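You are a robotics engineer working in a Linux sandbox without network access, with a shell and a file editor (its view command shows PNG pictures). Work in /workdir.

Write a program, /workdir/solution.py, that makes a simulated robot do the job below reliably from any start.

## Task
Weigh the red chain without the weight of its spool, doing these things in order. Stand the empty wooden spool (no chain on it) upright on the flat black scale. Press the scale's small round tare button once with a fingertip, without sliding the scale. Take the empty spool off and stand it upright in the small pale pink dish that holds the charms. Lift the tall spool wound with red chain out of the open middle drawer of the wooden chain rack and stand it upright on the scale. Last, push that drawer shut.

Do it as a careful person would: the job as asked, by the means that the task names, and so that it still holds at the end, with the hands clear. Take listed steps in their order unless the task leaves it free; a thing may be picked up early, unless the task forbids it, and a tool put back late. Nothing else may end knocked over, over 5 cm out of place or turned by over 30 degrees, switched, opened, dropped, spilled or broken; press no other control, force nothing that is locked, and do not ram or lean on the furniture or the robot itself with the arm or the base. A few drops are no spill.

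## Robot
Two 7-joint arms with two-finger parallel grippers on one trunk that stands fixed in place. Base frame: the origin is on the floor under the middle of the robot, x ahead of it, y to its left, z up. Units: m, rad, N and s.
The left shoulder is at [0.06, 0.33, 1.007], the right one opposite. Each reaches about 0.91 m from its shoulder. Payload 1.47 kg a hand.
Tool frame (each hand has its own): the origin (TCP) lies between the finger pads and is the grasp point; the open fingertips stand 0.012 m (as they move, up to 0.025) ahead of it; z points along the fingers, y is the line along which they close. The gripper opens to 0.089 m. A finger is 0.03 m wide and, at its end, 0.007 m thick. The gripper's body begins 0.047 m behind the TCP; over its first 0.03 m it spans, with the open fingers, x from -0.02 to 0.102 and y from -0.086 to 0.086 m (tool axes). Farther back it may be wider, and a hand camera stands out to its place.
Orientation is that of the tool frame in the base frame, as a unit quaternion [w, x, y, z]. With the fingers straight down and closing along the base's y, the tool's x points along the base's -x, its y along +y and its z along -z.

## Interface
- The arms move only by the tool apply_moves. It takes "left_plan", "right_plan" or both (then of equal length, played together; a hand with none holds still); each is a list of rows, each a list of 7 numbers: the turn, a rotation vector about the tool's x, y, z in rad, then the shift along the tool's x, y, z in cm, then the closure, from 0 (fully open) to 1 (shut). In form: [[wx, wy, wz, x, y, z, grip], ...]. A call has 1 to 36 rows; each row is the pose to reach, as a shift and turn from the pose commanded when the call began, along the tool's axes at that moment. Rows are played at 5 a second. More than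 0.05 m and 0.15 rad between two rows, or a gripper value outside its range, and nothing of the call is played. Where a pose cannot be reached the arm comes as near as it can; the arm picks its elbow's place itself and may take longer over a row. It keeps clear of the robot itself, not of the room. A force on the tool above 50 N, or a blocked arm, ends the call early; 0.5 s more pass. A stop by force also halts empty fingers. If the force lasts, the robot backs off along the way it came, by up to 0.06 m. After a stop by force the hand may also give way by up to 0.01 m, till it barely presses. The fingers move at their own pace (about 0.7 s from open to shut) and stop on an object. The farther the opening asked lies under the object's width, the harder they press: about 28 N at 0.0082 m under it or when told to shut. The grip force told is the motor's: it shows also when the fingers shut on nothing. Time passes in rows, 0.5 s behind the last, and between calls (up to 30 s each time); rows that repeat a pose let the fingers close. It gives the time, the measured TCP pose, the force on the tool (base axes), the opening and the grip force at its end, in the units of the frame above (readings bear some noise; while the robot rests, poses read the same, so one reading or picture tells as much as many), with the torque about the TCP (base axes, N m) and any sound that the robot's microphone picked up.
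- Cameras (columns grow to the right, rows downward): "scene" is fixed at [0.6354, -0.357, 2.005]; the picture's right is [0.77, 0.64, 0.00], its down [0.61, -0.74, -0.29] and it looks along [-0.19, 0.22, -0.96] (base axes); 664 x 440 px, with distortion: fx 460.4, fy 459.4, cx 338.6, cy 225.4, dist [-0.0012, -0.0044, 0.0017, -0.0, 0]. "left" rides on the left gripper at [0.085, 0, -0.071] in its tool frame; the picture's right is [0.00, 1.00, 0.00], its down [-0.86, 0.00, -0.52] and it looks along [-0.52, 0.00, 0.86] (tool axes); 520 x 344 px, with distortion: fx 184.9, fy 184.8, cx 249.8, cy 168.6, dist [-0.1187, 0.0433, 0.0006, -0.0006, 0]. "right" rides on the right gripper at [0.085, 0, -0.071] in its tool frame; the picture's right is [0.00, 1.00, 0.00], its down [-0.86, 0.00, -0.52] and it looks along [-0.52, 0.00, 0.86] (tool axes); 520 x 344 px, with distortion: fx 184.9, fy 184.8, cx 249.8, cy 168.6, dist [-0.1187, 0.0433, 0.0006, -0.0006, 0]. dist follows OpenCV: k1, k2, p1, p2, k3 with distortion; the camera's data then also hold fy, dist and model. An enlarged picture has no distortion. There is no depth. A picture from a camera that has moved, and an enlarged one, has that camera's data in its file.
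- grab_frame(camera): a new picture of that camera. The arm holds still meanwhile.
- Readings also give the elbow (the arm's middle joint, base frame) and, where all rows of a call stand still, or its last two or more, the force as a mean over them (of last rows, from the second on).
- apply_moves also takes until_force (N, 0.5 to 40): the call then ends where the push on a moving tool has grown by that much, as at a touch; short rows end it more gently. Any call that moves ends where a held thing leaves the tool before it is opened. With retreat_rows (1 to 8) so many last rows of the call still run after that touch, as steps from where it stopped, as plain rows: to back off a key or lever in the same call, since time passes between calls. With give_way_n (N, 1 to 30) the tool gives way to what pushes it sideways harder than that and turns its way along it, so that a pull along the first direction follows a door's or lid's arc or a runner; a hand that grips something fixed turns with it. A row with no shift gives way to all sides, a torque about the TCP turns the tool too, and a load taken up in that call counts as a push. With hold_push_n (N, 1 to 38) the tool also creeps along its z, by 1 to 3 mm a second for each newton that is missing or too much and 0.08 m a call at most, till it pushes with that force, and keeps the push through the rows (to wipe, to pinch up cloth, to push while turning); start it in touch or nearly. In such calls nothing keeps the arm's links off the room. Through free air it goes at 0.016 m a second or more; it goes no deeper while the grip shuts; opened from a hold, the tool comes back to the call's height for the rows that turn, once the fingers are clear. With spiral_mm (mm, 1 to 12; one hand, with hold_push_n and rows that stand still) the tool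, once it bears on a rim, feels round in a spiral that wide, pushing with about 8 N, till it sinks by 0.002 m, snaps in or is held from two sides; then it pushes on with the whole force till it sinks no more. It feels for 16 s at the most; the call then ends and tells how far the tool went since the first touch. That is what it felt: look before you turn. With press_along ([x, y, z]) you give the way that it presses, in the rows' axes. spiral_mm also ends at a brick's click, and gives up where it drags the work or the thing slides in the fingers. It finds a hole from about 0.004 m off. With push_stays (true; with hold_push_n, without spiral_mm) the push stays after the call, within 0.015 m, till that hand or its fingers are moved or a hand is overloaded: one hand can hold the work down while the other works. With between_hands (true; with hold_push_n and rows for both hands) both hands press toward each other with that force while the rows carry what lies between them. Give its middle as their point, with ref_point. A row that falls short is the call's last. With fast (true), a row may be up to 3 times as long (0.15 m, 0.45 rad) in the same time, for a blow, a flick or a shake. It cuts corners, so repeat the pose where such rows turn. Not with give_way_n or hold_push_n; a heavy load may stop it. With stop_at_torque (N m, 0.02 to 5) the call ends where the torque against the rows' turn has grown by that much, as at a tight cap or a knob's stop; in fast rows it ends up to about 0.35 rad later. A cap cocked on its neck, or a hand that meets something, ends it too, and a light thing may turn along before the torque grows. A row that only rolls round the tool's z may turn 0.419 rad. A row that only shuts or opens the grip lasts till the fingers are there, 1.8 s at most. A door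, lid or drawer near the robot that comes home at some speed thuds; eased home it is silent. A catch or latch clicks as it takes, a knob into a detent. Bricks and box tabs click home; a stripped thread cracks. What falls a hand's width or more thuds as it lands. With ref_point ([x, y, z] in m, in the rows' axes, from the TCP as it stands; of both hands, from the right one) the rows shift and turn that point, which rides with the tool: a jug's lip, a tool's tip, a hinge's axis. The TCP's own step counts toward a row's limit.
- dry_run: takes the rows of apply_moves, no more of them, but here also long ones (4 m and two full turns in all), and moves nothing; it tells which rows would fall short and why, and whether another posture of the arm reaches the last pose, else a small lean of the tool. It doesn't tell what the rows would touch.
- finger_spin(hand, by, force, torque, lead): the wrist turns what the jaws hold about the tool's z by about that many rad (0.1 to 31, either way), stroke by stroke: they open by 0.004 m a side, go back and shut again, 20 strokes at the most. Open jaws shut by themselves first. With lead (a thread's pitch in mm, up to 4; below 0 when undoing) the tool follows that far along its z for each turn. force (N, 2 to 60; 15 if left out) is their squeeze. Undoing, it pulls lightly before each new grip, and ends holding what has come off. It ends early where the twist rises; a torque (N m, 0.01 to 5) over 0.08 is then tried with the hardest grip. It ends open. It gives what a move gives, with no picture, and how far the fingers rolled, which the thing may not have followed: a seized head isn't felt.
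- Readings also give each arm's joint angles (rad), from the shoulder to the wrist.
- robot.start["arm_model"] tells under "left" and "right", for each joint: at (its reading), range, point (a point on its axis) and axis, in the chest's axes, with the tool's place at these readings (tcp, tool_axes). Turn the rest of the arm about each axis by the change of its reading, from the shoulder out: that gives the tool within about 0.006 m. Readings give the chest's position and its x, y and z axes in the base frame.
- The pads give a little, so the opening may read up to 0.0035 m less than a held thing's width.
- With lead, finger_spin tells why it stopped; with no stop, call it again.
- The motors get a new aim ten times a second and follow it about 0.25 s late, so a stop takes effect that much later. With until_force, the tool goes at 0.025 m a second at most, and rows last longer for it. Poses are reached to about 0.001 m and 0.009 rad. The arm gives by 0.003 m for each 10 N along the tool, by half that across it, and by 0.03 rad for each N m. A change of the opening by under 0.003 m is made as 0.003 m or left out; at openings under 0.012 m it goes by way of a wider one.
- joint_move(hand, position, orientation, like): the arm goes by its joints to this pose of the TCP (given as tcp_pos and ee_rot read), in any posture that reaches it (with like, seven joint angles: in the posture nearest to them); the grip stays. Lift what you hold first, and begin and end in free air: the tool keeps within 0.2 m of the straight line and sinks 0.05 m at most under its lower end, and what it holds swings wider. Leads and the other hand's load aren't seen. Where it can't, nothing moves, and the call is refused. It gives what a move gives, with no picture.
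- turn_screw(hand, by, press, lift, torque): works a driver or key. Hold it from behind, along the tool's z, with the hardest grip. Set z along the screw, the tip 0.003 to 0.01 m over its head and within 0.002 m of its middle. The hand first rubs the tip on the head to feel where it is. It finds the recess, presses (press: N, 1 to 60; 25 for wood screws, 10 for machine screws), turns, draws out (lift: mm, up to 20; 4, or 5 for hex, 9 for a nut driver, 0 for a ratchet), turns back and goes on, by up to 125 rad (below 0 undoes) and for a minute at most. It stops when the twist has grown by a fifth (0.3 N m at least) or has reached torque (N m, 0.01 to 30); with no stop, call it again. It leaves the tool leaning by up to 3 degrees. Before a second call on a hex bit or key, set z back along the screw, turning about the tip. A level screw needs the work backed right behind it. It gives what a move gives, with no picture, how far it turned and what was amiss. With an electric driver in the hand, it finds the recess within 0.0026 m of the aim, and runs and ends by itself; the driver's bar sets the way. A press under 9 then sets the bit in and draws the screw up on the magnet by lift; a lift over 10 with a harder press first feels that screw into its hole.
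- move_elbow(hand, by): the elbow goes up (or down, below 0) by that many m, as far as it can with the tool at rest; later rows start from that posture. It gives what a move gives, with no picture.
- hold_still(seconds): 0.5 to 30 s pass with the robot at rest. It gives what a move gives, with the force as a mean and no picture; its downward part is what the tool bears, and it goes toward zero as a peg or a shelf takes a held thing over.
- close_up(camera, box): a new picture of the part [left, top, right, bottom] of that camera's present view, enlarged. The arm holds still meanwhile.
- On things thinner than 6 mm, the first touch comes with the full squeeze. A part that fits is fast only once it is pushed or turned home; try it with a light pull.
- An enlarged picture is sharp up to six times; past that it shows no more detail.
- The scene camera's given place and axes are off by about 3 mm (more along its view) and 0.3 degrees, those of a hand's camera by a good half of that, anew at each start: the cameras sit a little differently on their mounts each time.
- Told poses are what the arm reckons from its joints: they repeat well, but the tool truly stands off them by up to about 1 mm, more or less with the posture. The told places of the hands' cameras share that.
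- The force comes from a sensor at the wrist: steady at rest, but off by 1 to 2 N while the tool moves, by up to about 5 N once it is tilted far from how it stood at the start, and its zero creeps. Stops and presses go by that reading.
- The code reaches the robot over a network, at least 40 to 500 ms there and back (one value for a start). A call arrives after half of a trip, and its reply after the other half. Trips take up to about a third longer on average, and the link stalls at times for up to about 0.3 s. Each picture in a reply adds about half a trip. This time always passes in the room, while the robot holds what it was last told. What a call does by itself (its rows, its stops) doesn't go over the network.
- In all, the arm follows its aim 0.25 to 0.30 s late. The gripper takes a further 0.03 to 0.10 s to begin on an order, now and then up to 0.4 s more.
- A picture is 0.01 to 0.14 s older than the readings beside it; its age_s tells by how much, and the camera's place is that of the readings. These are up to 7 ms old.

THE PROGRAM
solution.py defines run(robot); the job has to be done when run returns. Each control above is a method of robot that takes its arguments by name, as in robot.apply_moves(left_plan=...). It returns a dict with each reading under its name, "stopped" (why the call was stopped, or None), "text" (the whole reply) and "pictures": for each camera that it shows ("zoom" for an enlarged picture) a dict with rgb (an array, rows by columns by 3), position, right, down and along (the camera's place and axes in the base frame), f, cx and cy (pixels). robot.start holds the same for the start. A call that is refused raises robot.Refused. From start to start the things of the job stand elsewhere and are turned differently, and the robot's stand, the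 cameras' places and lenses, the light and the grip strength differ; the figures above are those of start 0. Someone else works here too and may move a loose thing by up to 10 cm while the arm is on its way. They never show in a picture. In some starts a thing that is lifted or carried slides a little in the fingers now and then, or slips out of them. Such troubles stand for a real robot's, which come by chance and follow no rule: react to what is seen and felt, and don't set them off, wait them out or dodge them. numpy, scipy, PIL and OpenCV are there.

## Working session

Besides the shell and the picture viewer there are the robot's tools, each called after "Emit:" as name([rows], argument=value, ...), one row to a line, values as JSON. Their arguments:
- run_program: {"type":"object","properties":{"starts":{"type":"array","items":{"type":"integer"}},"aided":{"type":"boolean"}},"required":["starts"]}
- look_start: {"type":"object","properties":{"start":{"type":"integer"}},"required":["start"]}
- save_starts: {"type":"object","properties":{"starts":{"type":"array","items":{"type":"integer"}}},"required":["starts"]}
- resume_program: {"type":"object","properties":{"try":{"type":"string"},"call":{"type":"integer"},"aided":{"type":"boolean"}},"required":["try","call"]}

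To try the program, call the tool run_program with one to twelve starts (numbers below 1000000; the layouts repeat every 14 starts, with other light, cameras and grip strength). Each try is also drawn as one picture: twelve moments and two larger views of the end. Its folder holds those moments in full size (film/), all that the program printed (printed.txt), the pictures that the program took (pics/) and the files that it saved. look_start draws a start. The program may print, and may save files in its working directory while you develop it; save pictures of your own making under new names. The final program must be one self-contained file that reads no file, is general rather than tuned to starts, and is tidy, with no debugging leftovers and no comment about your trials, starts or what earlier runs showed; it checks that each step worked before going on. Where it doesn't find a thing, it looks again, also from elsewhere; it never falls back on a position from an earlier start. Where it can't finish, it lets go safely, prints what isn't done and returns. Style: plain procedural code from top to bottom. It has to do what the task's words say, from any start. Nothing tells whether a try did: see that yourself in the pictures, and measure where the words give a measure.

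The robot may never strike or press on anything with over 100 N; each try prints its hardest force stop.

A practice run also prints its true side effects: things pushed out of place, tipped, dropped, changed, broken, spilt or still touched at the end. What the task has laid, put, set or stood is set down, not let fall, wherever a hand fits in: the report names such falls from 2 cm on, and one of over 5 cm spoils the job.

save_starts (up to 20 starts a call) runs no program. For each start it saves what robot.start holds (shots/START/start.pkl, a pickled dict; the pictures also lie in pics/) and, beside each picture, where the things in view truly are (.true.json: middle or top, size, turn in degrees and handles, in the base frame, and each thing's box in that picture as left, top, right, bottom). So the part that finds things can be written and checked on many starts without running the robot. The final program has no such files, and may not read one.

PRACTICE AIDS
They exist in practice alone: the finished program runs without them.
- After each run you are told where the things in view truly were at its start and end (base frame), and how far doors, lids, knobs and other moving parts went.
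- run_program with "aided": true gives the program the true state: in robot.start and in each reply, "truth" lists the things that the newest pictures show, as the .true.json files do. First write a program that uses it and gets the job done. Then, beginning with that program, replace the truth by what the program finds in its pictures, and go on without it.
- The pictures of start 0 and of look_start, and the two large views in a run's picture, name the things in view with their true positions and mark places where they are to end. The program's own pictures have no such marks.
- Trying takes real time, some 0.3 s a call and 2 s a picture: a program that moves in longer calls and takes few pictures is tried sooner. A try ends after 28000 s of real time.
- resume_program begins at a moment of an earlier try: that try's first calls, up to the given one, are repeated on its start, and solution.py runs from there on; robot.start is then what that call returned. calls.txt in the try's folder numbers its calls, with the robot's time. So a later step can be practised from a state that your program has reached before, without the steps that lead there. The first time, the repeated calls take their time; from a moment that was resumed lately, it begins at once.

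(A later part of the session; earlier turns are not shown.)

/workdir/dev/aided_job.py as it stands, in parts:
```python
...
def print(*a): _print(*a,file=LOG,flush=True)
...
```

View /workdir/tmp/a.png

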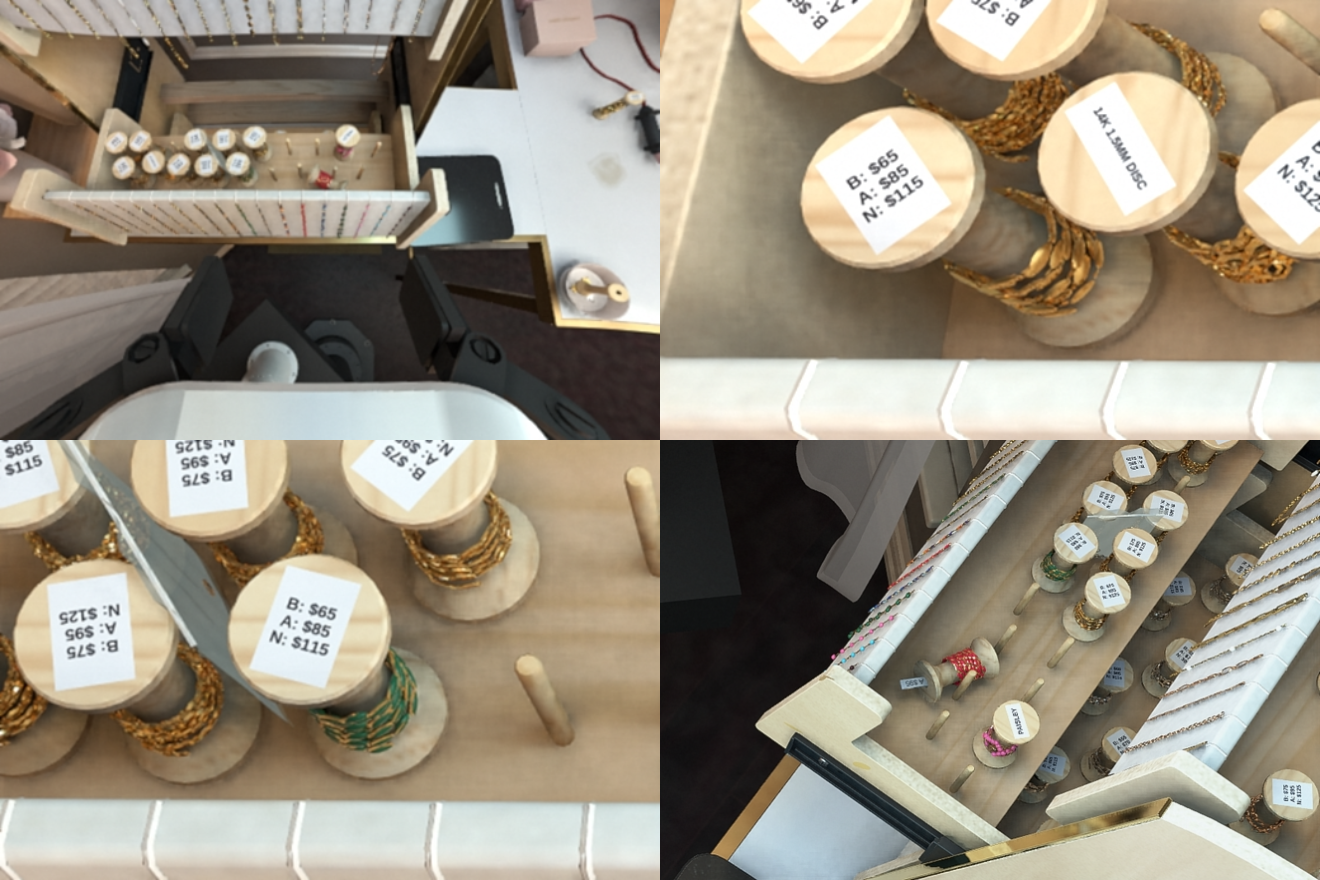

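Emit:
run_program(starts=[276,277,278,279,280,281,282,283,284,285,286,287])

```text
start 276: the program ran to its end; ended at 229 s after 98 calls; force stops 0; side effects: none; picture: runs/045_start276/film.png
truly, at the start (base frame, m): empty spool middle [0.791, 0.048, 0.962], turned -65.0 degrees; bench scale pan top [0.667, 0.33, 0.958], turned -126.0 degrees; bench scale tare button middle [0.551, 0.346, 0.959], slid to -0.0 (shut 0.0, open 0.002); charm dish top [0.714, -0.031, 0.944], turned 75.0 degrees; red enamel chain spool middle [0.42, 0.494, 1.109], turned -45.0 degrees; middle chain drawer middle [0.362, 0.516, 1.106], slid to 0.125 (shut 0.0, open 0.125); bench scale middle [0.653, 0.34, 0.949], turned -126.0 degrees; green bead chain middle [0.405, 0.414, 1.123]; pink bead chain middle [0.42, 0.4, 1.124]; blue enamel chain middle [0.392, 0.428, 1.124]; turquoise bead chain middle [0.433, 0.387, 1.125]; red enamel chain middle [0.378, 0.442, 1.125]; rainbow enamel chain middle [0.364, 0.456, 1.127]; garnet bead chain middle [0.447, 0.372, 1.124]; gold paperclip chain middle [0.35, 0.471, 1.127]; green enamel chain middle [0.337, 0.484, 1.126]
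truly, at the end (base frame, m): empty spool middle [0.715, -0.03, 0.968], turned -43.0 degrees; bench scale pan top [0.667, 0.33, 0.958], turned -126.0 degrees; bench scale tare button middle [0.551, 0.346, 0.959], slid to -0.0 (shut 0.0, open 0.002); charm dish top [0.714, -0.031, 0.944], turned 75.0 degrees; red enamel chain spool middle [0.668, 0.33, 0.987], turned -50.0 degrees; middle chain drawer middle [0.45, 0.605, 1.106], slid to 0.0 (shut 0.0, open 0.125); bench scale middle [0.653, 0.34, 0.949], turned -126.0 degrees; double gold cable chain middle [0.403, 0.639, 1.232]; double paperclip chain middle [0.419, 0.627, 1.246]; gold twist chain middle [0.433, 0.612, 1.246]; gold heart chain middle [0.447, 0.598, 1.244]; white marquise chain middle [0.391, 0.654, 1.245]; gold rolo chain middle [0.397, 0.599, 1.124]; gold wheat chain middle [0.382, 0.615, 1.127]; gold figaro chain middle [0.411, 0.585, 1.125]; gold disc chain middle [0.461, 0.585, 1.248]
truly, parts that move: bench scale tare button slides from 0 (shut) to 2 (open) mm: -0 at the start, -0 to -0 on the way, -0 at the end; middle chain drawer slides from 0 (shut) to 125 (open) mm: 125 at the start, -0 to 125 on the way, 0 at the end
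Done.

start 277: the program ran to its end; ended at 206 s after 102 calls; force stops 0; side effects: none; picture: runs/045_start277/film.png
truly, at the start (base frame, m): empty spool middle [0.44, -0.47, 0.962], turned 60.0 degrees; bench scale pan top [0.604, -0.192, 0.958], turned 87.0 degrees; bench scale tare button middle [0.71, -0.142, 0.959], slid to -0.0 (shut 0.0, open 0.002); charm dish top [0.734, -0.43, 0.944], turned 159.0 degrees; red enamel chain spool middle [0.546, 0.102, 1.109], turned -90.0 degrees; middle chain drawer middle [0.521, 0.159, 1.106], slid to 0.125 (shut 0.0, open 0.125); bench scale middle [0.622, -0.193, 0.949], turned 87.0 degrees; pink bead chain middle [0.479, 0.036, 1.124]; green bead chain middle [0.479, 0.055, 1.123]; blue enamel chain middle [0.479, 0.075, 1.124]; red enamel chain middle [0.48, 0.095, 1.125]; garnet bead chain middle [0.479, -0.004, 1.124]; rainbow enamel chain middle [0.48, 0.115, 1.127]; green enamel chain middle [0.48, 0.154, 1.126]; gold figaro chain middle [0.48, 0.173, 1.125]; gold rolo chain middle [0.479, 0.193, 1.124]
truly, at the end (base frame, m): empty spool middle [0.735, -0.427, 0.968], turned 121.0 degrees; bench scale pan top [0.604, -0.192, 0.958], turned 87.0 degrees; bench scale tare button middle [0.71, -0.142, 0.959], slid to -0.0 (shut 0.0, open 0.002); charm dish top [0.734, -0.43, 0.944], turned 159.0 degrees; red enamel chain spool middle [0.605, -0.193, 0.987], turned -74.0 degrees; middle chain drawer middle [0.646, 0.159, 1.106], slid to -0.0 (shut 0.0, open 0.125); bench scale middle [0.622, -0.193, 0.949], turned 87.0 degrees; posy of silk roses middle [0.563, 0.501, 1.121], turned -90.0 degrees; white glass pot middle [0.547, 0.5, 1.072], turned -90.0 degrees; double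 gold curb chain middle [0.605, 0.314, 1.128]; bunch of artificial tulips middle [0.675, 0.476, 1.208], turned -90.0 degrees; gold bar chain middle [0.604, 0.273, 1.124]; two-tone chain middle [0.64, 0.276, 1.248]; gold ring chain middle [0.605, 0.254, 1.125]; gold oval chain middle [0.638, 0.256, 1.239]; pine riser box middle [0.625, 0.493, 0.984], turned -90.0 degrees
truly, parts that move: bench scale tare button slides from 0 (shut) to 2 (open) mm: -0 at the start, -0 to -0 on the way, -0 at the end; middle chain drawer slides from 0 (shut) to 125 (open) mm: 125 at the start, -0 to 125 on the way, -0 at the end
Done.

start 278: the program ran to its end; ended at 246 s after 119 calls; force stops 0; side effects: none; picture: runs/045_start278/film.png
truly, at the start (base frame, m): empty spool middle [0.461, -0.319, 0.962], turned -114.0 degrees; bench scale pan top [0.79, -0.086, 0.958], turned 177.0 degrees; bench scale tare button middle [0.741, 0.021, 0.959], slid to -0.0 (shut 0.0, open 0.002); charm dish top [0.449, -0.21, 0.944], turned -63.0 degrees; red enamel chain spool middle [0.596, 0.352, 1.109], turned -90.0 degrees; middle chain drawer middle [0.571, 0.409, 1.106], slid to 0.125 (shut 0.0, open 0.125); bench scale middle [0.791, -0.068, 0.949], turned 177.0 degrees; green bead chain middle [0.529, 0.305, 1.123]; blue enamel chain middle [0.529, 0.325, 1.124]; red enamel chain middle [0.53, 0.345, 1.125]; rainbow enamel chain middle [0.53, 0.365, 1.127]; gold flower charm middle [0.435, -0.209, 0.945], turned 177.0 degrees; charm dish middle [0.449, -0.21, 0.952], turned -63.0 degrees; green enamel chain middle [0.53, 0.404, 1.126]; gold figaro chain middle [0.53, 0.423, 1.125]; gold rolo chain middle [0.53, 0.443, 1.124]
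truly, at the end (base frame, m): empty spool middle [0.449, -0.209, 0.968], turned -105.0 degrees; bench scale pan top [0.79, -0.086, 0.958], turned 177.0 degrees; bench scale tare button middle [0.741, 0.021, 0.959], slid to -0.0 (shut 0.0, open 0.002); charm dish top [0.449, -0.21, 0.944], turned -63.0 degrees; red enamel chain spool middle [0.789, -0.083, 0.987], turned -79.0 degrees; middle chain drawer middle [0.696, 0.409, 1.106], slid to -0.0 (shut 0.0, open 0.125); bench scale middle [0.791, -0.068, 0.949], turned 177.0 degrees; double gold cable chain middle [0.687, 0.466, 1.232]; gold oval chain middle [0.688, 0.506, 1.239]; double paperclip chain middle [0.689, 0.447, 1.246]; two-tone chain middle [0.69, 0.526, 1.248]; gold twist chain middle [0.689, 0.426, 1.246]; gold rope chain middle [0.689, 0.567, 1.246]; long oval chain middle [0.689, 0.368, 1.245]; posy of silk roses middle [0.614, 0.751, 1.121], turned -90.0 degrees; chunky paperclip chain middle [0.69, 0.347, 1.248]
truly, parts that move: bench scale tare button slides from 0 (shut) to 2 (open) mm: -0 at the start, -0 to -0 on the way, -0 at the end; middle chain drawer slides from 0 (shut) to 125 (open) mm: 125 at the start, -0 to 125 on the way, -0 at the end; bottom chain drawer slides from 0 (shut) to 125 (open) mm: 0 at the start, 0 to 0 on the way, 0 at the end
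Done.

start 279: the program ran to its end; ended at 308 s after 140 calls; force stops 0; side effects: none; picture: runs/045_start279/film.png
truly, at the start (base frame, m): empty spool middle [0.463, -0.441, 0.962], turned 137.0 degrees; bench scale pan top [0.743, -0.172, 0.958], turned -16.0 degrees; bench scale tare button middle [0.767, -0.287, 0.959], slid to -0.0 (shut 0.0, open 0.002); charm dish top [0.688, -0.408, 0.944], turned -97.0 degrees; red enamel chain spool middle [0.646, 0.102, 1.109], turned -90.0 degrees; middle chain drawer middle [0.621, 0.159, 1.106], slid to 0.125 (shut 0.0, open 0.125); bench scale middle [0.738, -0.189, 0.949], turned -16.0 degrees; green bead chain middle [0.579, 0.055, 1.123]; blue enamel chain middle [0.579, 0.075, 1.124]; red enamel chain middle [0.58, 0.095, 1.125]; rainbow enamel chain middle [0.58, 0.115, 1.127]; green enamel chain middle [0.58, 0.154, 1.126]; gold figaro chain middle [0.58, 0.173, 1.125]; gold rolo chain middle [0.579, 0.193, 1.124]; green enamel chain spool middle [0.646, 0.171, 1.102], turned -90.0 degrees; pink bead chain spool middle [0.68, 0.047, 1.102], turned -90.0 degrees
truly, at the end (base frame, m): empty spool middle [0.689, -0.411, 0.968], turned 118.0 degrees; bench scale pan top [0.743, -0.172, 0.958], turned -16.0 degrees; bench scale tare button middle [0.767, -0.287, 0.959], slid to -0.0 (shut 0.0, open 0.002); charm dish top [0.688, -0.408, 0.944], turned -97.0 degrees; red enamel chain spool middle [0.743, -0.172, 0.987], turned -108.0 degrees; middle chain drawer middle [0.746, 0.159, 1.106], slid to -0.0 (shut 0.0, open 0.125); bench scale middle [0.738, -0.189, 0.949], turned -16.0 degrees; posy of silk roses middle [0.663, 0.501, 1.121], turned -90.0 degrees; white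 glass pot middle [0.647, 0.5, 1.072], turned -90.0 degrees
truly, parts that move: bench scale tare button slides from 0 (shut) to 2 (open) mm: -0 at the start, -0 to -0 on the way, -0 at the end; middle chain drawer slides from 0 (shut) to 125 (open) mm: 125 at the start, -0 to 125 on the way, -0 at the end
Done.

start 280: the program ran to its end; ended at 245 s after 119 calls; force stops 0; side effects: none; picture: runs/045_start280/film.png
truly, at the start (base frame, m): empty spool middle [0.477, -0.414, 0.962], turned -57.0 degrees; bench scale pan top [0.685, -0.162, 0.958], turned 91.0 degrees; bench scale tare button middle [0.788, -0.106, 0.959], slid to -0.0 (shut 0.0, open 0.002); charm dish top [0.701, -0.33, 0.944], turned 63.0 degrees; red enamel chain spool middle [0.596, 0.152, 1.109], turned -90.0 degrees; middle chain drawer middle [0.571, 0.209, 1.106], slid to 0.125 (shut 0.0, open 0.125); bench scale middle [0.703, -0.162, 0.949], turned 91.0 degrees; green bead chain middle [0.529, 0.105, 1.123]; blue enamel chain middle [0.529, 0.125, 1.124]; red enamel chain middle [0.53, 0.145, 1.125]; rainbow enamel chain middle [0.53, 0.165, 1.127]; green enamel chain middle [0.53, 0.204, 1.126]; pink bead chain spool middle [0.63, 0.097, 1.102], turned -90.0 degrees; gold ring chain middle [0.53, 0.304, 1.125]; green enamel chain spool middle [0.596, 0.221, 1.102], turned -90.0 degrees; chunky paperclip chain middle [0.69, 0.147, 1.248]
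truly, at the end (base frame, m): empty spool middle [0.702, -0.33, 0.968], turned 52.0 degrees; bench scale pan top [0.685, -0.162, 0.958], turned 91.0 degrees; bench scale tare button middle [0.788, -0.106, 0.959], slid to -0.0 (shut 0.0, open 0.002); charm dish top [0.701, -0.33, 0.944], turned 63.0 degrees; red enamel chain spool middle [0.687, -0.163, 0.987], turned -31.0 degrees; middle chain drawer middle [0.696, 0.209, 1.106], slid to 0.0 (shut 0.0, open 0.125); bench scale middle [0.703, -0.162, 0.949], turned 91.0 degrees; posy of silk roses middle [0.613, 0.551, 1.121], turned -90.0 degrees; white glass pot middle [0.597, 0.55, 1.072], turned -90.0 degrees; gold rope chain middle [0.689, 0.367, 1.246]; small gold paperclip chain middle [0.69, 0.347, 1.248]; gold ring chain middle [0.655, 0.304, 1.125]; two-tone chain middle [0.69, 0.326, 1.248]; bunch of artificial tulips middle [0.725, 0.526, 1.208], turned -90.0 degrees; gold oval chain middle [0.688, 0.306, 1.239]; gold wheat chain middle [0.655, 0.265, 1.127]
truly, parts that move: bench scale tare button slides from 0 (shut) to 2 (open) mm: -0 at the start, -0 to -0 on the way, -0 at the end; middle chain drawer slides from 0 (shut) to 125 (open) mm: 125 at the start, -0 to 125 on the way, 0 at the end; bottom chain drawer slides from 0 (shut) to 125 (open) mm: 0 at the start, 0 to 0 on the way, 0 at the end
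Done.

start 281: the program ran to its end; ended at 258 s after 123 calls; force stops 0; side effects: none; picture: runs/045_start281/film.png
truly, at the start (base frame, m): empty spool middle [0.486, -0.643, 0.962], turned -53.0 degrees; bench scale pan top [0.774, -0.361, 0.958], turned -29.0 degrees; bench scale tare button middle [0.772, -0.479, 0.959], slid to -0.0 (shut 0.0, open 0.002); charm dish top [0.61, -0.653, 0.944], turned -94.0 degrees; red enamel chain spool middle [0.646, 0.052, 1.109], turned -90.0 degrees; middle chain drawer middle [0.621, 0.109, 1.106], slid to 0.125 (shut 0.0, open 0.125); bench scale middle [0.765, -0.377, 0.949], turned -29.0 degrees; green bead chain middle [0.579, 0.005, 1.123]; blue enamel chain middle [0.579, 0.025, 1.124]; red enamel chain middle [0.58, 0.045, 1.125]; rainbow enamel chain middle [0.58, 0.065, 1.127]; green enamel chain middle [0.58, 0.104, 1.126]; gold figaro chain middle [0.58, 0.123, 1.125]; gold wheat chain middle [0.58, 0.165, 1.127]; gold ring chain middle [0.58, 0.204, 1.125]; green enamel chain spool middle [0.646, 0.121, 1.102], turned -90.0 degrees
truly, at the end (base frame, m): empty spool middle [0.612, -0.649, 0.968], turned 42.0 degrees; bench scale pan top [0.774, -0.361, 0.958], turned -29.0 degrees; bench scale tare button middle [0.772, -0.479, 0.959], slid to -0.0 (shut 0.0, open 0.002); charm dish top [0.61, -0.653, 0.944], turned -94.0 degrees; red enamel chain spool middle [0.773, -0.361, 0.987], turned -109.0 degrees; middle chain drawer middle [0.746, 0.109, 1.106], slid to 0.0 (shut 0.0, open 0.125); bench scale middle [0.765, -0.377, 0.949], turned -29.0 degrees
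truly, parts that move: bench scale tare button slides from 0 (shut) to 2 (open) mm: -0 at the start, -0 to -0 on the way, -0 at the end; middle chain drawer slides from 0 (shut) to 125 (open) mm: 125 at the start, -0 to 125 on the way, 0 at the end; bottom chain drawer slides from 0 (shut) to 125 (open) mm: 0 at the start, 0 to 0 on the way, 0 at the end
Done.

start 282: the program ran to its end; ended at 195 s after 101 calls; force stops 0; side effects: none; picture: runs/045_start282/film.png
truly, at the start (base frame, m): empty spool middle [0.59, -0.421, 0.962], turned -18.0 degrees; bench scale pan top [0.715, -0.158, 0.958], turned 10.0 degrees; bench scale tare button middle [0.787, -0.251, 0.959], slid to -0.0 (shut 0.0, open 0.002); charm dish top [0.732, -0.433, 0.944], turned -27.0 degrees; red enamel chain spool middle [0.696, 0.102, 1.109], turned -90.0 degrees; middle chain drawer middle [0.671, 0.159, 1.106], slid to 0.125 (shut 0.0, open 0.125); bench scale middle [0.718, -0.176, 0.949], turned 10.0 degrees; blue enamel chain middle [0.629, 0.075, 1.124]; red enamel chain middle [0.63, 0.095, 1.125]; green bead chain middle [0.629, 0.055, 1.123]; rainbow enamel chain middle [0.63, 0.115, 1.127]; green enamel chain middle [0.63, 0.154, 1.126]; gold figaro chain middle [0.63, 0.173, 1.125]; gold rolo chain middle [0.629, 0.193, 1.124]; gold wheat chain middle [0.63, 0.215, 1.127]; gold ring chain middle [0.63, 0.253, 1.125]
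truly, at the end (base frame, m): empty spool middle [0.733, -0.434, 0.968], turned -68.0 degrees; bench scale pan top [0.715, -0.158, 0.958], turned 10.0 degrees; bench scale tare button middle [0.787, -0.251, 0.959], slid to -0.0 (shut 0.0, open 0.002); charm dish top [0.732, -0.433, 0.944], turned -27.0 degrees; red enamel chain spool middle [0.687, -0.161, 0.987], turned -131.0 degrees; middle chain drawer middle [0.796, 0.159, 1.106], slid to 0.0 (shut 0.0, open 0.125); bench scale middle [0.718, -0.176, 0.949], turned 10.0 degrees
truly, parts that move: bench scale tare button slides from 0 (shut) to 2 (open) mm: -0 at the start, -0 to -0 on the way, -0 at the end; middle chain drawer slides from 0 (shut) to 125 (open) mm: 125 at the start, -0 to 125 on the way, 0 at the end; top chain drawer slides from 0 (shut) to 125 (open) mm: 0 at the start, 0 to 0 on the way, 0 at the end; bottom chain drawer slides from 0 (shut) to 125 (open) mm: 0 at the start, 0 to 0 on the way, 0 at the end
Done.

start 283: the program ran to its end; ended at 246 s after 104 calls; force stops 0; side effects: none; picture: runs/045_start283/film.png
truly, at the start (base frame, m): empty spool middle [0.497, -0.336, 0.962], turned -172.0 degrees; bench scale pan top [0.594, 0.042, 0.958], turned 81.0 degrees; bench scale tare button middle [0.706, 0.079, 0.959], slid to -0.0 (shut 0.0, open 0.002); charm dish top [0.857, -0.156, 0.944], turned 33.0 degrees; red enamel chain spool middle [0.596, 0.352, 1.109], turned -90.0 degrees; middle chain drawer middle [0.571, 0.409, 1.106], slid to 0.125 (shut 0.0, open 0.125); bench scale middle [0.612, 0.039, 0.949], turned 81.0 degrees; green bead chain middle [0.529, 0.305, 1.123]; blue enamel chain middle [0.529, 0.325, 1.124]; red enamel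 chain middle [0.53, 0.345, 1.125]; rainbow enamel chain middle [0.53, 0.365, 1.127]; green enamel chain middle [0.53, 0.404, 1.126]; gold figaro chain middle [0.53, 0.423, 1.125]; gold rolo chain middle [0.53, 0.443, 1.124]; pink bead chain spool middle [0.63, 0.297, 1.102], turned -90.0 degrees; gold wheat chain middle [0.53, 0.465, 1.127]
truly, at the end (base frame, m): empty spool middle [0.859, -0.154, 0.968], turned -180.0 degrees; bench scale pan top [0.594, 0.042, 0.958], turned 81.0 degrees; bench scale tare button middle [0.706, 0.079, 0.959], slid to -0.0 (shut 0.0, open 0.002); charm dish top [0.857, -0.156, 0.944], turned 33.0 degrees; red enamel chain spool middle [0.595, 0.042, 0.987], turned -99.0 degrees; middle chain drawer middle [0.696, 0.409, 1.106], slid to -0.0 (shut 0.0, open 0.125); bench scale middle [0.612, 0.039, 0.949], turned 81.0 degrees; double gold cable chain middle [0.687, 0.466, 1.232]; two-tone chain middle [0.69, 0.526, 1.248]; gold twist chain middle [0.689, 0.426, 1.246]; gold rope chain middle [0.689, 0.567, 1.246]; long oval chain middle [0.689, 0.368, 1.245]; posy of silk roses middle [0.614, 0.751, 1.121], turned -90.0 degrees; chunky paperclip chain middle [0.69, 0.347, 1.248]; silver oval chain middle [0.633, 0.382, 0.997]
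truly, parts that move: bench scale tare button slides from 0 (shut) to 2 (open) mm: -0 at the start, -0 to -0 on the way, -0 at the end; middle chain drawer slides from 0 (shut) to 125 (open) mm: 125 at the start, -0 to 125 on the way, -0 at the end; bottom chain drawer slides from 0 (shut) to 125 (open) mm: 0 at the start, 0 to 0 on the way, 0 at the end
Done.

start 284: the program ran to its end; ended at 224 s after 97 calls; force stops 0; side effects: none; picture: runs/045_start284/film.png
truly, at the start (base frame, m): empty spool middle [0.712, -0.081, 0.962], turned -15.0 degrees; bench scale pan top [0.6, 0.327, 0.958], turned -132.0 degrees; bench scale tare button middle [0.486, 0.355, 0.959], slid to -0.0 (shut 0.0, open 0.002); charm dish top [0.637, 0.053, 0.944], turned 133.0 degrees; red enamel chain spool middle [0.385, 0.529, 1.109], turned -45.0 degrees; middle chain drawer middle [0.327, 0.552, 1.106], slid to 0.125 (shut 0.0, open 0.125); bench scale middle [0.587, 0.339, 0.949], turned -132.0 degrees; green bead chain middle [0.37, 0.449, 1.123]; blue enamel chain middle [0.356, 0.463, 1.124]; red enamel chain middle [0.343, 0.477, 1.125]; rainbow enamel chain middle [0.329, 0.491, 1.127]; gold paperclip chain middle [0.315, 0.506, 1.127]; green enamel chain middle [0.301, 0.519, 1.126]; gold figaro chain middle [0.288, 0.532, 1.125]; gold rolo chain middle [0.273, 0.546, 1.124]; gold wheat chain middle [0.258, 0.562, 1.127]
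truly, at the end (base frame, m): empty spool middle [0.638, 0.053, 0.968], turned 62.0 degrees; bench scale pan top [0.6, 0.327, 0.958], turned -132.0 degrees; bench scale tare button middle [0.486, 0.355, 0.959], slid to -0.0 (shut 0.0, open 0.002); charm dish top [0.637, 0.053, 0.944], turned 133.0 degrees; red enamel chain spool middle [0.601, 0.328, 0.987], turned -51.0 degrees; middle chain drawer middle [0.415, 0.64, 1.106], slid to 0.0 (shut 0.0, open 0.125); bench scale middle [0.587, 0.339, 0.949], turned -132.0 degrees; gold heart chain middle [0.412, 0.633, 1.244]; gold disc chain middle [0.426, 0.62, 1.248]; long oval chain middle [0.439, 0.606, 1.245]; gold twist chain middle [0.398, 0.647, 1.246]; chunky paperclip chain middle [0.455, 0.591, 1.248]; double paperclip chain middle [0.384, 0.662, 1.246]; gold figaro chain middle [0.376, 0.62, 1.125]; double gold cable chain middle [0.368, 0.674, 1.232]; red enamel chain middle [0.431, 0.565, 1.125]
truly, parts that move: bench scale tare button slides from 0 (shut) to 2 (open) mm: -0 at the start, -0 to -0 on the way, -0 at the end; middle chain drawer slides from 0 (shut) to 125 (open) mm: 125 at the start, -0 to 125 on the way, 0 at the end
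Done.

start 285: the program ran to its end; ended at 255 s after 119 calls; force stops 0; side effects: none; picture: runs/045_start285/film.png
truly, at the start (base frame, m): empty spool middle [0.499, -0.332, 0.962], turned 133.0 degrees; bench scale pan top [0.765, -0.054, 0.958], turned -36.0 degrees; bench scale tare button middle [0.747, -0.17, 0.959], slid to -0.0 (shut 0.0, open 0.002); charm dish top [0.804, -0.286, 0.944], turned -26.0 degrees; red enamel chain spool middle [0.596, 0.252, 1.109], turned -90.0 degrees; middle chain drawer middle [0.571, 0.309, 1.106], slid to 0.125 (shut 0.0, open 0.125); bench scale middle [0.754, -0.068, 0.949], turned -36.0 degrees; green bead chain middle [0.529, 0.205, 1.123]; blue enamel chain middle [0.529, 0.225, 1.124]; red enamel chain middle [0.53, 0.245, 1.125]; rainbow enamel chain middle [0.53, 0.265, 1.127]; green enamel chain middle [0.53, 0.304, 1.126]; gold figaro chain middle [0.53, 0.323, 1.125]; gold rolo chain middle [0.53, 0.343, 1.124]; pink bead chain spool middle [0.63, 0.197, 1.102], turned -90.0 degrees; gold wheat chain middle [0.53, 0.365, 1.127]
truly, at the end (base frame, m): empty spool middle [0.805, -0.287, 0.968], turned 92.0 degrees; bench scale pan top [0.765, -0.054, 0.958], turned -36.0 degrees; bench scale tare button middle [0.747, -0.17, 0.959], slid to -0.0 (shut 0.0, open 0.002); charm dish top [0.804, -0.286, 0.944], turned -26.0 degrees; red enamel chain spool middle [0.768, -0.056, 0.987], turned -64.0 degrees; middle chain drawer middle [0.696, 0.309, 1.106], slid to 0.0 (shut 0.0, open 0.125); bench scale middle [0.754, -0.068, 0.949], turned -36.0 degrees; posy of silk roses middle [0.613, 0.651, 1.121], turned -90.0 degrees; white glass pot middle [0.597, 0.65, 1.072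], turned -90.0 degrees; gold rope chain middle [0.689, 0.467, 1.246]; two-tone chain middle [0.69, 0.426, 1.248]; double gold cable chain middle [0.687, 0.366, 1.232]; double paperclip chain middle [0.689, 0.347, 1.246]; gold twist chain middle [0.689, 0.326, 1.246]
truly, parts that move: bench scale tare button slides from 0 (shut) to 2 (open) mm: -0 at the start, -0 to -0 on the way, -0 at the end; middle chain drawer slides from 0 (shut) to 125 (open) mm: 125 at the start, -0 to 125 on the way, 0 at the end; bottom chain drawer slides from 0 (shut) to 125 (open) mm: 0 at the start, 0 to 0 on the way, 0 at the end; top chain drawer slides from 0 (shut) to 125 (open) mm: 0 at the start, 0 to 0 on the way, 0 at the end
Done.

start 286: the program ran to its end; ended at 203 s after 106 calls; force stops 0; side effects: none; picture: runs/045_start286/film.png
truly, at the start (base frame, m): empty spool middle [0.488, -0.265, 0.962], turned -140.0 degrees; bench scale pan top [0.782, 0.121, 0.958], turned -61.0 degrees; bench scale tare button middle [0.718, 0.022, 0.959], slid to -0.0 (shut 0.0, open 0.002); charm dish top [0.834, -0.125, 0.944], turned 99.0 degrees; red enamel chain spool middle [0.646, 0.402, 1.109], turned -90.0 degrees; middle chain drawer middle [0.621, 0.459, 1.106], slid to 0.125 (shut 0.0, open 0.125); bench scale middle [0.766, 0.112, 0.949], turned -61.0 degrees; green bead chain middle [0.579, 0.355, 1.123]; blue enamel chain middle [0.579, 0.375, 1.124]; red enamel chain middle [0.58, 0.395, 1.125]; rainbow enamel chain middle [0.58, 0.415, 1.127]; green enamel chain middle [0.58, 0.454, 1.126]
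truly, at the end (base frame, m): empty spool middle [0.834, -0.124, 0.968], turned -36.0 degrees; bench scale pan top [0.782, 0.121, 0.958], turned -61.0 degrees; bench scale tare button middle [0.718, 0.022, 0.959], slid to -0.0 (shut 0.0, open 0.002); charm dish top [0.834, -0.125, 0.944], turned 100.0 degrees; red enamel chain spool middle [0.784, 0.121, 0.987], turned -89.0 degrees; middle chain drawer middle [0.746, 0.459, 1.106], slid to -0.0 (shut 0.0, open 0.125); bench scale middle [0.766, 0.112, 0.949], turned -61.0 degrees
truly, parts that move: bench scale tare button slides from 0 (shut) to 2 (open) mm: -0 at the start, -0 to -0 on the way, -0 at the end; middle chain drawer slides from 0 (shut) to 125 (open) mm: 125 at the start, -0 to 125 on the way, -0 at the end; bottom chain drawer slides from 0 (shut) to 125 (open) mm: 0 at the start, 0 to 0 on the way, 0 at the end; top chain drawer slides from 0 (shut) to 125 (open) mm: 0 at the start, 0 to 0 on the way, 0 at the end
Done.

start 287: the program ran to its end; ended at 211 s after 111 calls; force stops 0; side effects: none; picture: runs/045_start287/film.png
truly, at the start (base frame, m): empty spool middle [0.481, -0.198, 0.962], turned -154.0 degrees; bench scale pan top [0.783, 0.088, 0.958], turned -81.0 degrees; bench scale tare button middle [0.689, 0.017, 0.959], slid to -0.0 (shut 0.0, open 0.002); charm dish top [0.67, -0.17, 0.944], turned -115.0 degrees; red enamel chain spool middle [0.596, 0.352, 1.109], turned -90.0 degrees; middle chain drawer middle [0.571, 0.409, 1.106], slid to 0.125 (shut 0.0, open 0.125); bench scale middle [0.765, 0.085, 0.949], turned -81.0 degrees; green bead chain middle [0.529, 0.305, 1.123]; blue enamel chain middle [0.529, 0.325, 1.124]; red enamel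 chain middle [0.53, 0.345, 1.125]; rainbow enamel chain middle [0.53, 0.365, 1.127]; green enamel chain middle [0.53, 0.404, 1.126]; gold figaro chain middle [0.53, 0.423, 1.125]; gold rolo chain middle [0.53, 0.443, 1.124]; pink bead chain spool middle [0.63, 0.297, 1.102], turned -90.0 degrees; gold wheat chain middle [0.53, 0.465, 1.127]
truly, at the end (base frame, m): empty spool middle [0.672, -0.166, 0.968], turned -168.0 degrees; bench scale pan top [0.783, 0.088, 0.958], turned -81.0 degrees; bench scale tare button middle [0.689, 0.017, 0.959], slid to -0.0 (shut 0.0, open 0.002); charm dish top [0.67, -0.17, 0.944], turned -115.0 degrees; red enamel chain spool middle [0.758, 0.09, 0.987], turned -69.0 degrees; middle chain drawer middle [0.696, 0.409, 1.106], slid to -0.0 (shut 0.0, open 0.125); bench scale middle [0.765, 0.085, 0.949], turned -81.0 degrees; double gold cable chain middle [0.687, 0.466, 1.232]; gold oval chain middle [0.688, 0.506, 1.239]; double paperclip chain middle [0.689, 0.447, 1.246]; two-tone chain middle [0.69, 0.526, 1.248]; gold twist chain middle [0.689, 0.426, 1.246]; small gold paperclip chain middle [0.69, 0.547, 1.248]; gold heart chain middle [0.689, 0.406, 1.244]; gold rope chain middle [0.689, 0.567, 1.246]; long oval chain middle [0.689, 0.368, 1.245]
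truly, parts that move: bench scale tare button slides from 0 (shut) to 2 (open) mm: -0 at the start, -0 to -0 on the way, -0 at the end; middle chain drawer slides from 0 (shut) to 125 (open) mm: 125 at the start, -0 to 125 on the way, -0 at the end; bottom chain drawer slides from 0 (shut) to 125 (open) mm: 0 at the start, 0 to 0 on the way, 0 at the end
Done.
```

```bash
cd /workdir && cmp solution.py old/final_044.py && echo same; python -c "import ast;ast.parse(open('solution.py').read());print('ok')"; wc -l solution.py; grep -n "open(\|np.load\|pickle\|imread\|imwrite\|truth" solution.py | head; for d in runs/04[45]_*; do echo "$d calls=$(wc -l < $d/calls.txt) hold_still=$(grep -c hold_still $d/calls.txt) :: $(tr '\n' '|' < $d/printed.txt | cut -c1-300)"; done; ls runs/045_start287
```

```text
same
ok
1433 solution.py
runs/044_start264 calls=113 hold_still=0 :: Done.|
runs/044_start265 calls=115 hold_still=0 :: Done.|
runs/044_start266 calls=117 hold_still=0 :: Done.|
runs/044_start267 calls=120 hold_still=0 :: Done.|
runs/044_start268 calls=101 hold_still=0 :: Done.|
runs/044_start269 calls=104 hold_still=0 :: Done.|
runs/044_start270 calls=140 hold_still=1 :: Stopped: the red spool is nowhere to be seen. Not done: stand the red spool on the scale, shut the drawer, check the spools.|
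runs/044_start271 calls=118 hold_still=0 :: Done.|
runs/044_start272 calls=102 hold_still=0 :: Done.|
runs/044_start273 calls=104 hold_still=0 :: Done.|
runs/044_start274 calls=104 hold_still=0 :: Done.|
runs/044_start275 calls=102 hold_still=0 :: Done.|
runs/045_start276 calls=98 hold_still=0 :: Done.|
runs/045_start277 calls=102 hold_still=0 :: Done.|
runs/045_start278 calls=119 hold_still=0 :: Done.|
runs/045_start279 calls=140 hold_still=1 :: Done.|
runs/045_start280 calls=119 hold_still=0 :: Done.|
runs/045_start281 calls=123 hold_still=0 :: Done.|
runs/045_start282 calls=101 hold_still=0 :: Done.|
runs/045_start283 calls=104 hold_still=0 :: Done.|
runs/045_start284 calls=97 hold_still=0 :: Done.|
runs/045_start285 calls=119 hold_still=0 :: Done.|
runs/045_start286 calls=106 hold_still=0 :: Done.|
runs/045_start287 calls=111 hold_still=0 :: Done.|
calls.txt
film
film.png
pics
printed.txt
solution.py
```

```bash
cd /workdir && grep -n "hold_still" solution.py; grep -n "print(" solution.py; grep -n "^def \|^class " solution.py | wc -l; grep -n "#" solution.py | head -80
```

```text
1328:            note(robot.hold_still(seconds=2))
1402:            print(f"There is no safe place for {TITLES[name]}; it is still held.")
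1404:        print(f"On the way down, {TITLES[name]} slipped out.")
1426:        print("Done.")
1428:        print(f"Stopped: {trouble}. Not done: {', '.join(to_do)}.")
118
19:# Sizes of the things. Boxes are x0, x1, y0, y1, z0, z1, slant, with heights from the bench.
21:CLUTTER_Z = BENCH_Z + 0.047         # the small things on the bench stay under this
23:TAG_H = 0.014                       # a price tag stands out of the red spool's bore
36:# The furniture, in the rack's frame. That lies at the front foot of the rack's
37:# right side: x runs the way that the drawers shut, y along them.
41:DRAWER_POST = (-0.076, 0.027)       # bare wood beside the hanging chains
52:NEARBY = 0.16                       # how far round its last place a thing is sought first
56:# The gripper, in tool axes. Balls are x, y, z, radius; a finger's y counts from its pad.
58:STRADDLE = 0.048                    # the opening for a spool that stands free
59:NARROW = 0.039                      # fits between the pegs of the drawer
60:FLANGE_AT = np.array([0.0, 0.0, -0.001])         # where a free spool's top is held
62:PEG_SLACK = 0.016                   # fingers that a peg stops this far short still reach the flange
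63:DRAWER_TILT = 20 * DEG              # clears the drawer's front and the drawer above
64:TIP_Z = 0.018                       # where a lying spool is held
65:FINGERTIP = np.array([-0.015, 0.0, 0.023])       # the lower edge of the shut fingers
73:# The arm's cranked links. A ball is given by the joint that it is measured from, the joint along whose axis
74:# and the joint across whose axis it lies from there, how far along, how far across to the outside, and its radius.
81:# The way of a spool's foot off its peg, and on to where the hand looks from: back, up and the tool's tilt.
85:arms = {}           # each arm's joints, from robot.start
86:now = {}            # the newest readings
87:closure = {}        # what each gripper was last told
88:found = {}          # the places where the things were last seen
89:kept = {}           # pictures for later use: the bench, and the grain on each spool's top
90:tumbled = {}        # for spools that have fallen, the likeness of grain by which their top is known again
91:unsure = set()      # those of them of which no end has been seen yet
92:barred = []         # hands, each with a pose to which it has found no free way
93:held = {}           # the grip of the hand that holds a spool
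104:# ---------------------------------------------------------------- geometry
194:# ---------------------------------------------------------------- the room
254:# ---------------------------------------------------------------- the arms' reach
418:# ---------------------------------------------------------------- moving
527:# ---------------------------------------------------------------- matching outlines
705:# ---------------------------------------------------------------- looking
1015:# ---------------------------------------------------------------- choosing grips and rests
1222:# ---------------------------------------------------------------- the job
```

```bash
cd /workdir && sed -n 1300,1433p solution.py; cut -c1-170 runs/045_start279/calls.txt | grep -n -B14 -A25 hold_still; ls runs/045_start279/pics | tr '\n' ' '
```

```text
def put(robot, goal):
    """Set the held spool down on the goal, or at a halt on the way. Tells whether it was the goal."""
    for _ in range(3):
        rest = close_in(robot, goal, plan_rest, goal)
        move(robot, rest["hand"], [shifted(rest["pose"], 0, rest["lift"])])
        if lower(robot, rest["pose"]):
            return rest["on_goal"]
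    raise Stuck(f"{TITLES[goal]} isn't felt where it is seen")


def stands_on(name, goal):
    """Whether a spool was last seen upright on the scale's pan or on the dish's floor."""
    middle, reach = (found["dish"], 0.03) if goal == "dish" else (on(found["scale"], PAN_AT), 0.06)
    return found[name][4] < 0.3 and gap(found[name], middle) < reach


def bring(robot, name, goal):
    """Stand a spool upright on the scale or in the dish, however it lies and wherever it gets to."""
    if name not in found:
        find(robot, name)
    for _ in range(10):
        try:
            if not pick(robot, name, goal):
                continue
            hand = held["hand"]
            on_goal = put(robot, goal)
        except Slipped:
            note(robot.hold_still(seconds=2))
            find(robot, name)
            continue
        if on_goal:
            find(robot, goal, hand)
        find(robot, name, hand)
        if on_goal and name not in tumbled and stands_on(name, goal):
            return
    raise Stuck(f"{TITLES[name]} won't stand where it should")


def tare(robot):
    """Press the tare button once; again only if it neither clicked nor set the display to zero."""
    for _ in range(4):
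        press = close_in(robot, "scale", plan_press)
        hand, pose = press["hand"], press["pose"]
        if shows_zero(robot, hand):
            find(robot, "empty", hand)
            if not stands_on("empty", "scale"):
                bring(robot, "empty", "scale")
                continue
        if not go_to(robot, hand, press["hover"], 0.0):
            continue
        move(robot, hand, [shifted(pose, 0, 0.025), shifted(pose, 0, 0.007)], 0.008)
        rows = steps(hand_pose(hand), [shifted(hand_pose(hand), 0, -0.015)], 0.001)
        play(robot, hand, rows + [shifted(rows[-1], 0, up) for up in (0.008, 0.02)], until_force=6, retreat_rows=2)
        clicked = "click" in now["text"]
        move(robot, hand, [press["hover"]], 0.01)
        set_width(robot, hand, FULL_WIDTH)
        if clicked or shows_zero(robot, hand):
            return
    raise Stuck("the tare button doesn't answer")


def shut_drawer(robot):
    """Push the drawer in by its right post, and ease it home till it latches or is seen to be shut."""
    for _ in range(5):
        hand, (before, short, past) = plan_push()
        if not go_to(robot, hand, before, 0.0):
            barred.append((hand, before))
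            continue
        stopped = move(robot, hand, [short], 0.008, until_force=15) or move(robot, hand, [past], 0.002, until_force=10)
        home = stopped and apart(hand_pose(hand), past) < 0.027
        latched = home and "click" in now["text"]
        move(robot, hand, [before])
        park(robot, hand)
        place = None if latched else drawer_out(robot)
        if home and place is None:
            found["drawer"] = np.array([*on(found["rack"], (DRAWER_TRAVEL, 0), BENCH_Z), *found["rack"][3:]])
            return
        if place is not None:
            found["drawer"] = place
    raise Stuck("the drawer won't shut")


def check_spools(robot):
    """See that both spools still stand where they belong, and put right what doesn't."""
    for name, goal in (("empty", "dish"), ("red", "scale")):
        find(robot, goal)
        find(robot, name)
        if not stands_on(name, goal):
            bring(robot, name, goal)


def let_go(robot):
    """Set a spool that is still held down on a bare spot, or else on what lies under it."""
    hand, name = held["hand"], held["name"]
    place = found[name] = carried(held, hand_pose(hand))
    pose = shifted(hand_pose(hand), 0, ground(place) + half_height(place[4]) - place[2])
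    rest = easiest_rest(held, *rests(held, *halts(held), not lying(place)), False)
    try:
        if rest and travel(robot, hand, rest["hover"]):
            pose = rest["pose"]
        if not lower(robot, pose):
            print(f"There is no safe place for {TITLES[name]}; it is still held.")
    except Slipped:
        print(f"On the way down, {TITLES[name]} slipped out.")


def run(robot):
    note(robot.start)
    load_arms(robot.start)
    closure.update(left=0.0, right=0.0)
    to_do = ["stand the empty spool on the scale", "press the tare button", "stand the empty spool in the dish",
             "stand the red spool on the scale", "shut the drawer", "check the spools"]
    try:
        survey(robot)
        bring(robot, "empty", "scale")
        to_do.pop(0)
        tare(robot)
        to_do.pop(0)
        bring(robot, "empty", "dish")
        to_do.pop(0)
        bring(robot, "red", "scale")
        to_do.pop(0)
        shut_drawer(robot)
        to_do.pop(0)
        check_spools(robot)
        print("Done.")
    except (Stuck, robot.Refused) as trouble:
        print(f"Stopped: {trouble}. Not done: {', '.join(to_do)}.")
        if held:
            let_go(robot)
    for hand in HANDS:
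        if "rack" in found and not laden(hand):
            park(robot, hand)
70-70 147.3 s move_elbow
71-71 149.1 s apply_moves
72-72 153.6 s apply_moves
73-73 153.9 s grab_frame
74-74 154.5 s close_up
75-75 155.9 s grab_frame
76-76 156.5 s close_up
77-77 157.6 s grab_frame
78-78 167.1 s apply_moves
79-79 169.7 s apply_moves
80-80 171.3 s apply_moves
81-81 173.0 s apply_moves
82-82 174.7 s apply_moves
83-83 179.9 s apply_moves
84:84 182.7 s hold_still
85-85 183.1 s grab_frame
86-86 183.7 s close_up
87-87 184.2 s close_up
88-88 186.8 s apply_moves
89-89 190.4 s apply_moves
90-90 190.7 s grab_frame
91-91 191.3 s close_up
92-92 191.8 s close_up
93-93 192.9 s grab_frame
94-94 202.4 s apply_moves
95-95 205.0 s apply_moves
96-96 206.6 s apply_moves
97-97 208.4 s apply_moves
98-98 213.4 s apply_moves
99-99 218.6 s apply_moves
100-100 219.8 s apply_moves
101-101 222.7 s apply_moves
102-102 226.1 s apply_moves
103-103 227.7 s apply_moves
104-104 230.3 s apply_moves
105-105 230.7 s grab_frame
106-106 231.2 s close_up
107-107 238.0 s apply_moves
108-108 239.9 s apply_moves
109-109 244.3 s apply_moves
000_left.json 000_left.png 000_right.json 000_right.png 000_scene.json 000_scene.png 001_scene.json 001_scene.png 002_scene.json 002_scene.png 003_scene.json 003_scene.png 004_scene.json 004_scene.png 005_zoom.json 005_zoom.png 015_right.json 015_right.png 016_zoom.json 016_zoom.png 019_right.json 019_right.png 020_zoom.json 020_zoom.png 021_zoom.json 021_zoom.png 030_right.json 030_right.png 032_right.json 032_right.png 040_right.json 040_right.png 041_right.json 041_right.png 043_zoom.json 043_zoom.png 047_right.json 047_right.png 048_right.json 048_right.png 049_zoom.json 049_zoom.png 060_right.json 060_right.png 061_zoom.json 061_zoom.png 069_right.json 069_right.png 071_right.json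 071_right.png 079_right.json 079_right.png 080_right.json 080_right.png 081_zoom.json 081_zoom.png 085_right.json 085_right.png 086_zoom.json 086_zoom.png 087_zoom.json 087_zoom.png 094_left.json 094_left.png 095_zoom.json 095_zoom.png 096_left.json 096_left.png 098_zoom.json 098_zoom.png 099_left.json 099_left.png 109_scene.json 109_scene.png 110_zoom.json 110_zoom.png 111_zoom.json 111_zoom.png 114_left.json 114_left.png 115_zoom.json 115_zoom.png 116_zoom.json 116_zoom.png 117_left.json 117_left.png 133_left.json 133_left.png 134_zoom.json 134_zoom.png 139_right.json 139_right.png 140_zoom.json 140_zoom.png 142_right.json 142_right.png 143_zoom.json 143_zoom.png 150_right.json 150_right.png 157_right.json 157_right.png 158_right.json 158_right.png 159_zoom.json 159_zoom.png 167_scene.json 167_scene.png 168_scene.json 168_scene.png 169_zoom.json 169_zoom.png 170_scene.json 170_scene.png 171_scene.json 171_scene.png 172_zoom.json 172_zoom.png 
```

View /workdir/runs/045_start279/film.png

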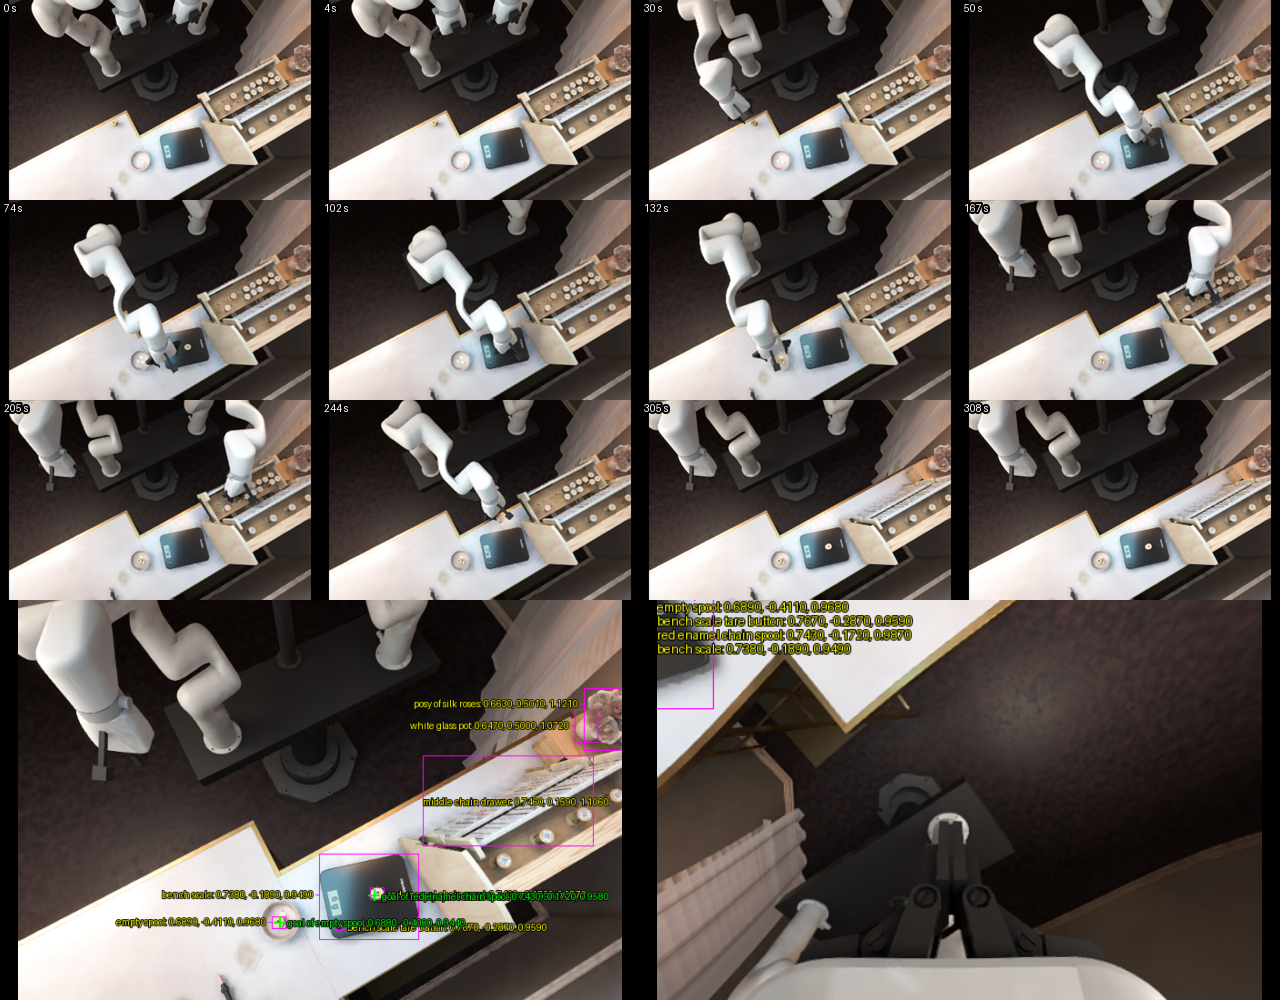

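```bash
cd /workdir && python -c "
from PIL import Image
ims=[Image.open('runs/045_start279/pics/'+n).convert('RGB').resize((480,360)) for n in ['098_zoom.png','114_left.png','115_zoom.png','116_zoom.png']]
o=Image.new('RGB',(960,720))
for i,m in enumerate(ims): o.paste(m,((i%2)*480,(i//2)*360))
o.save('/tmp/slip279.png')"; cmp solution.py runs/045_start279/solution.py && echo "solution.py is the tested file"
```

```text
solution.py is the tested file
```

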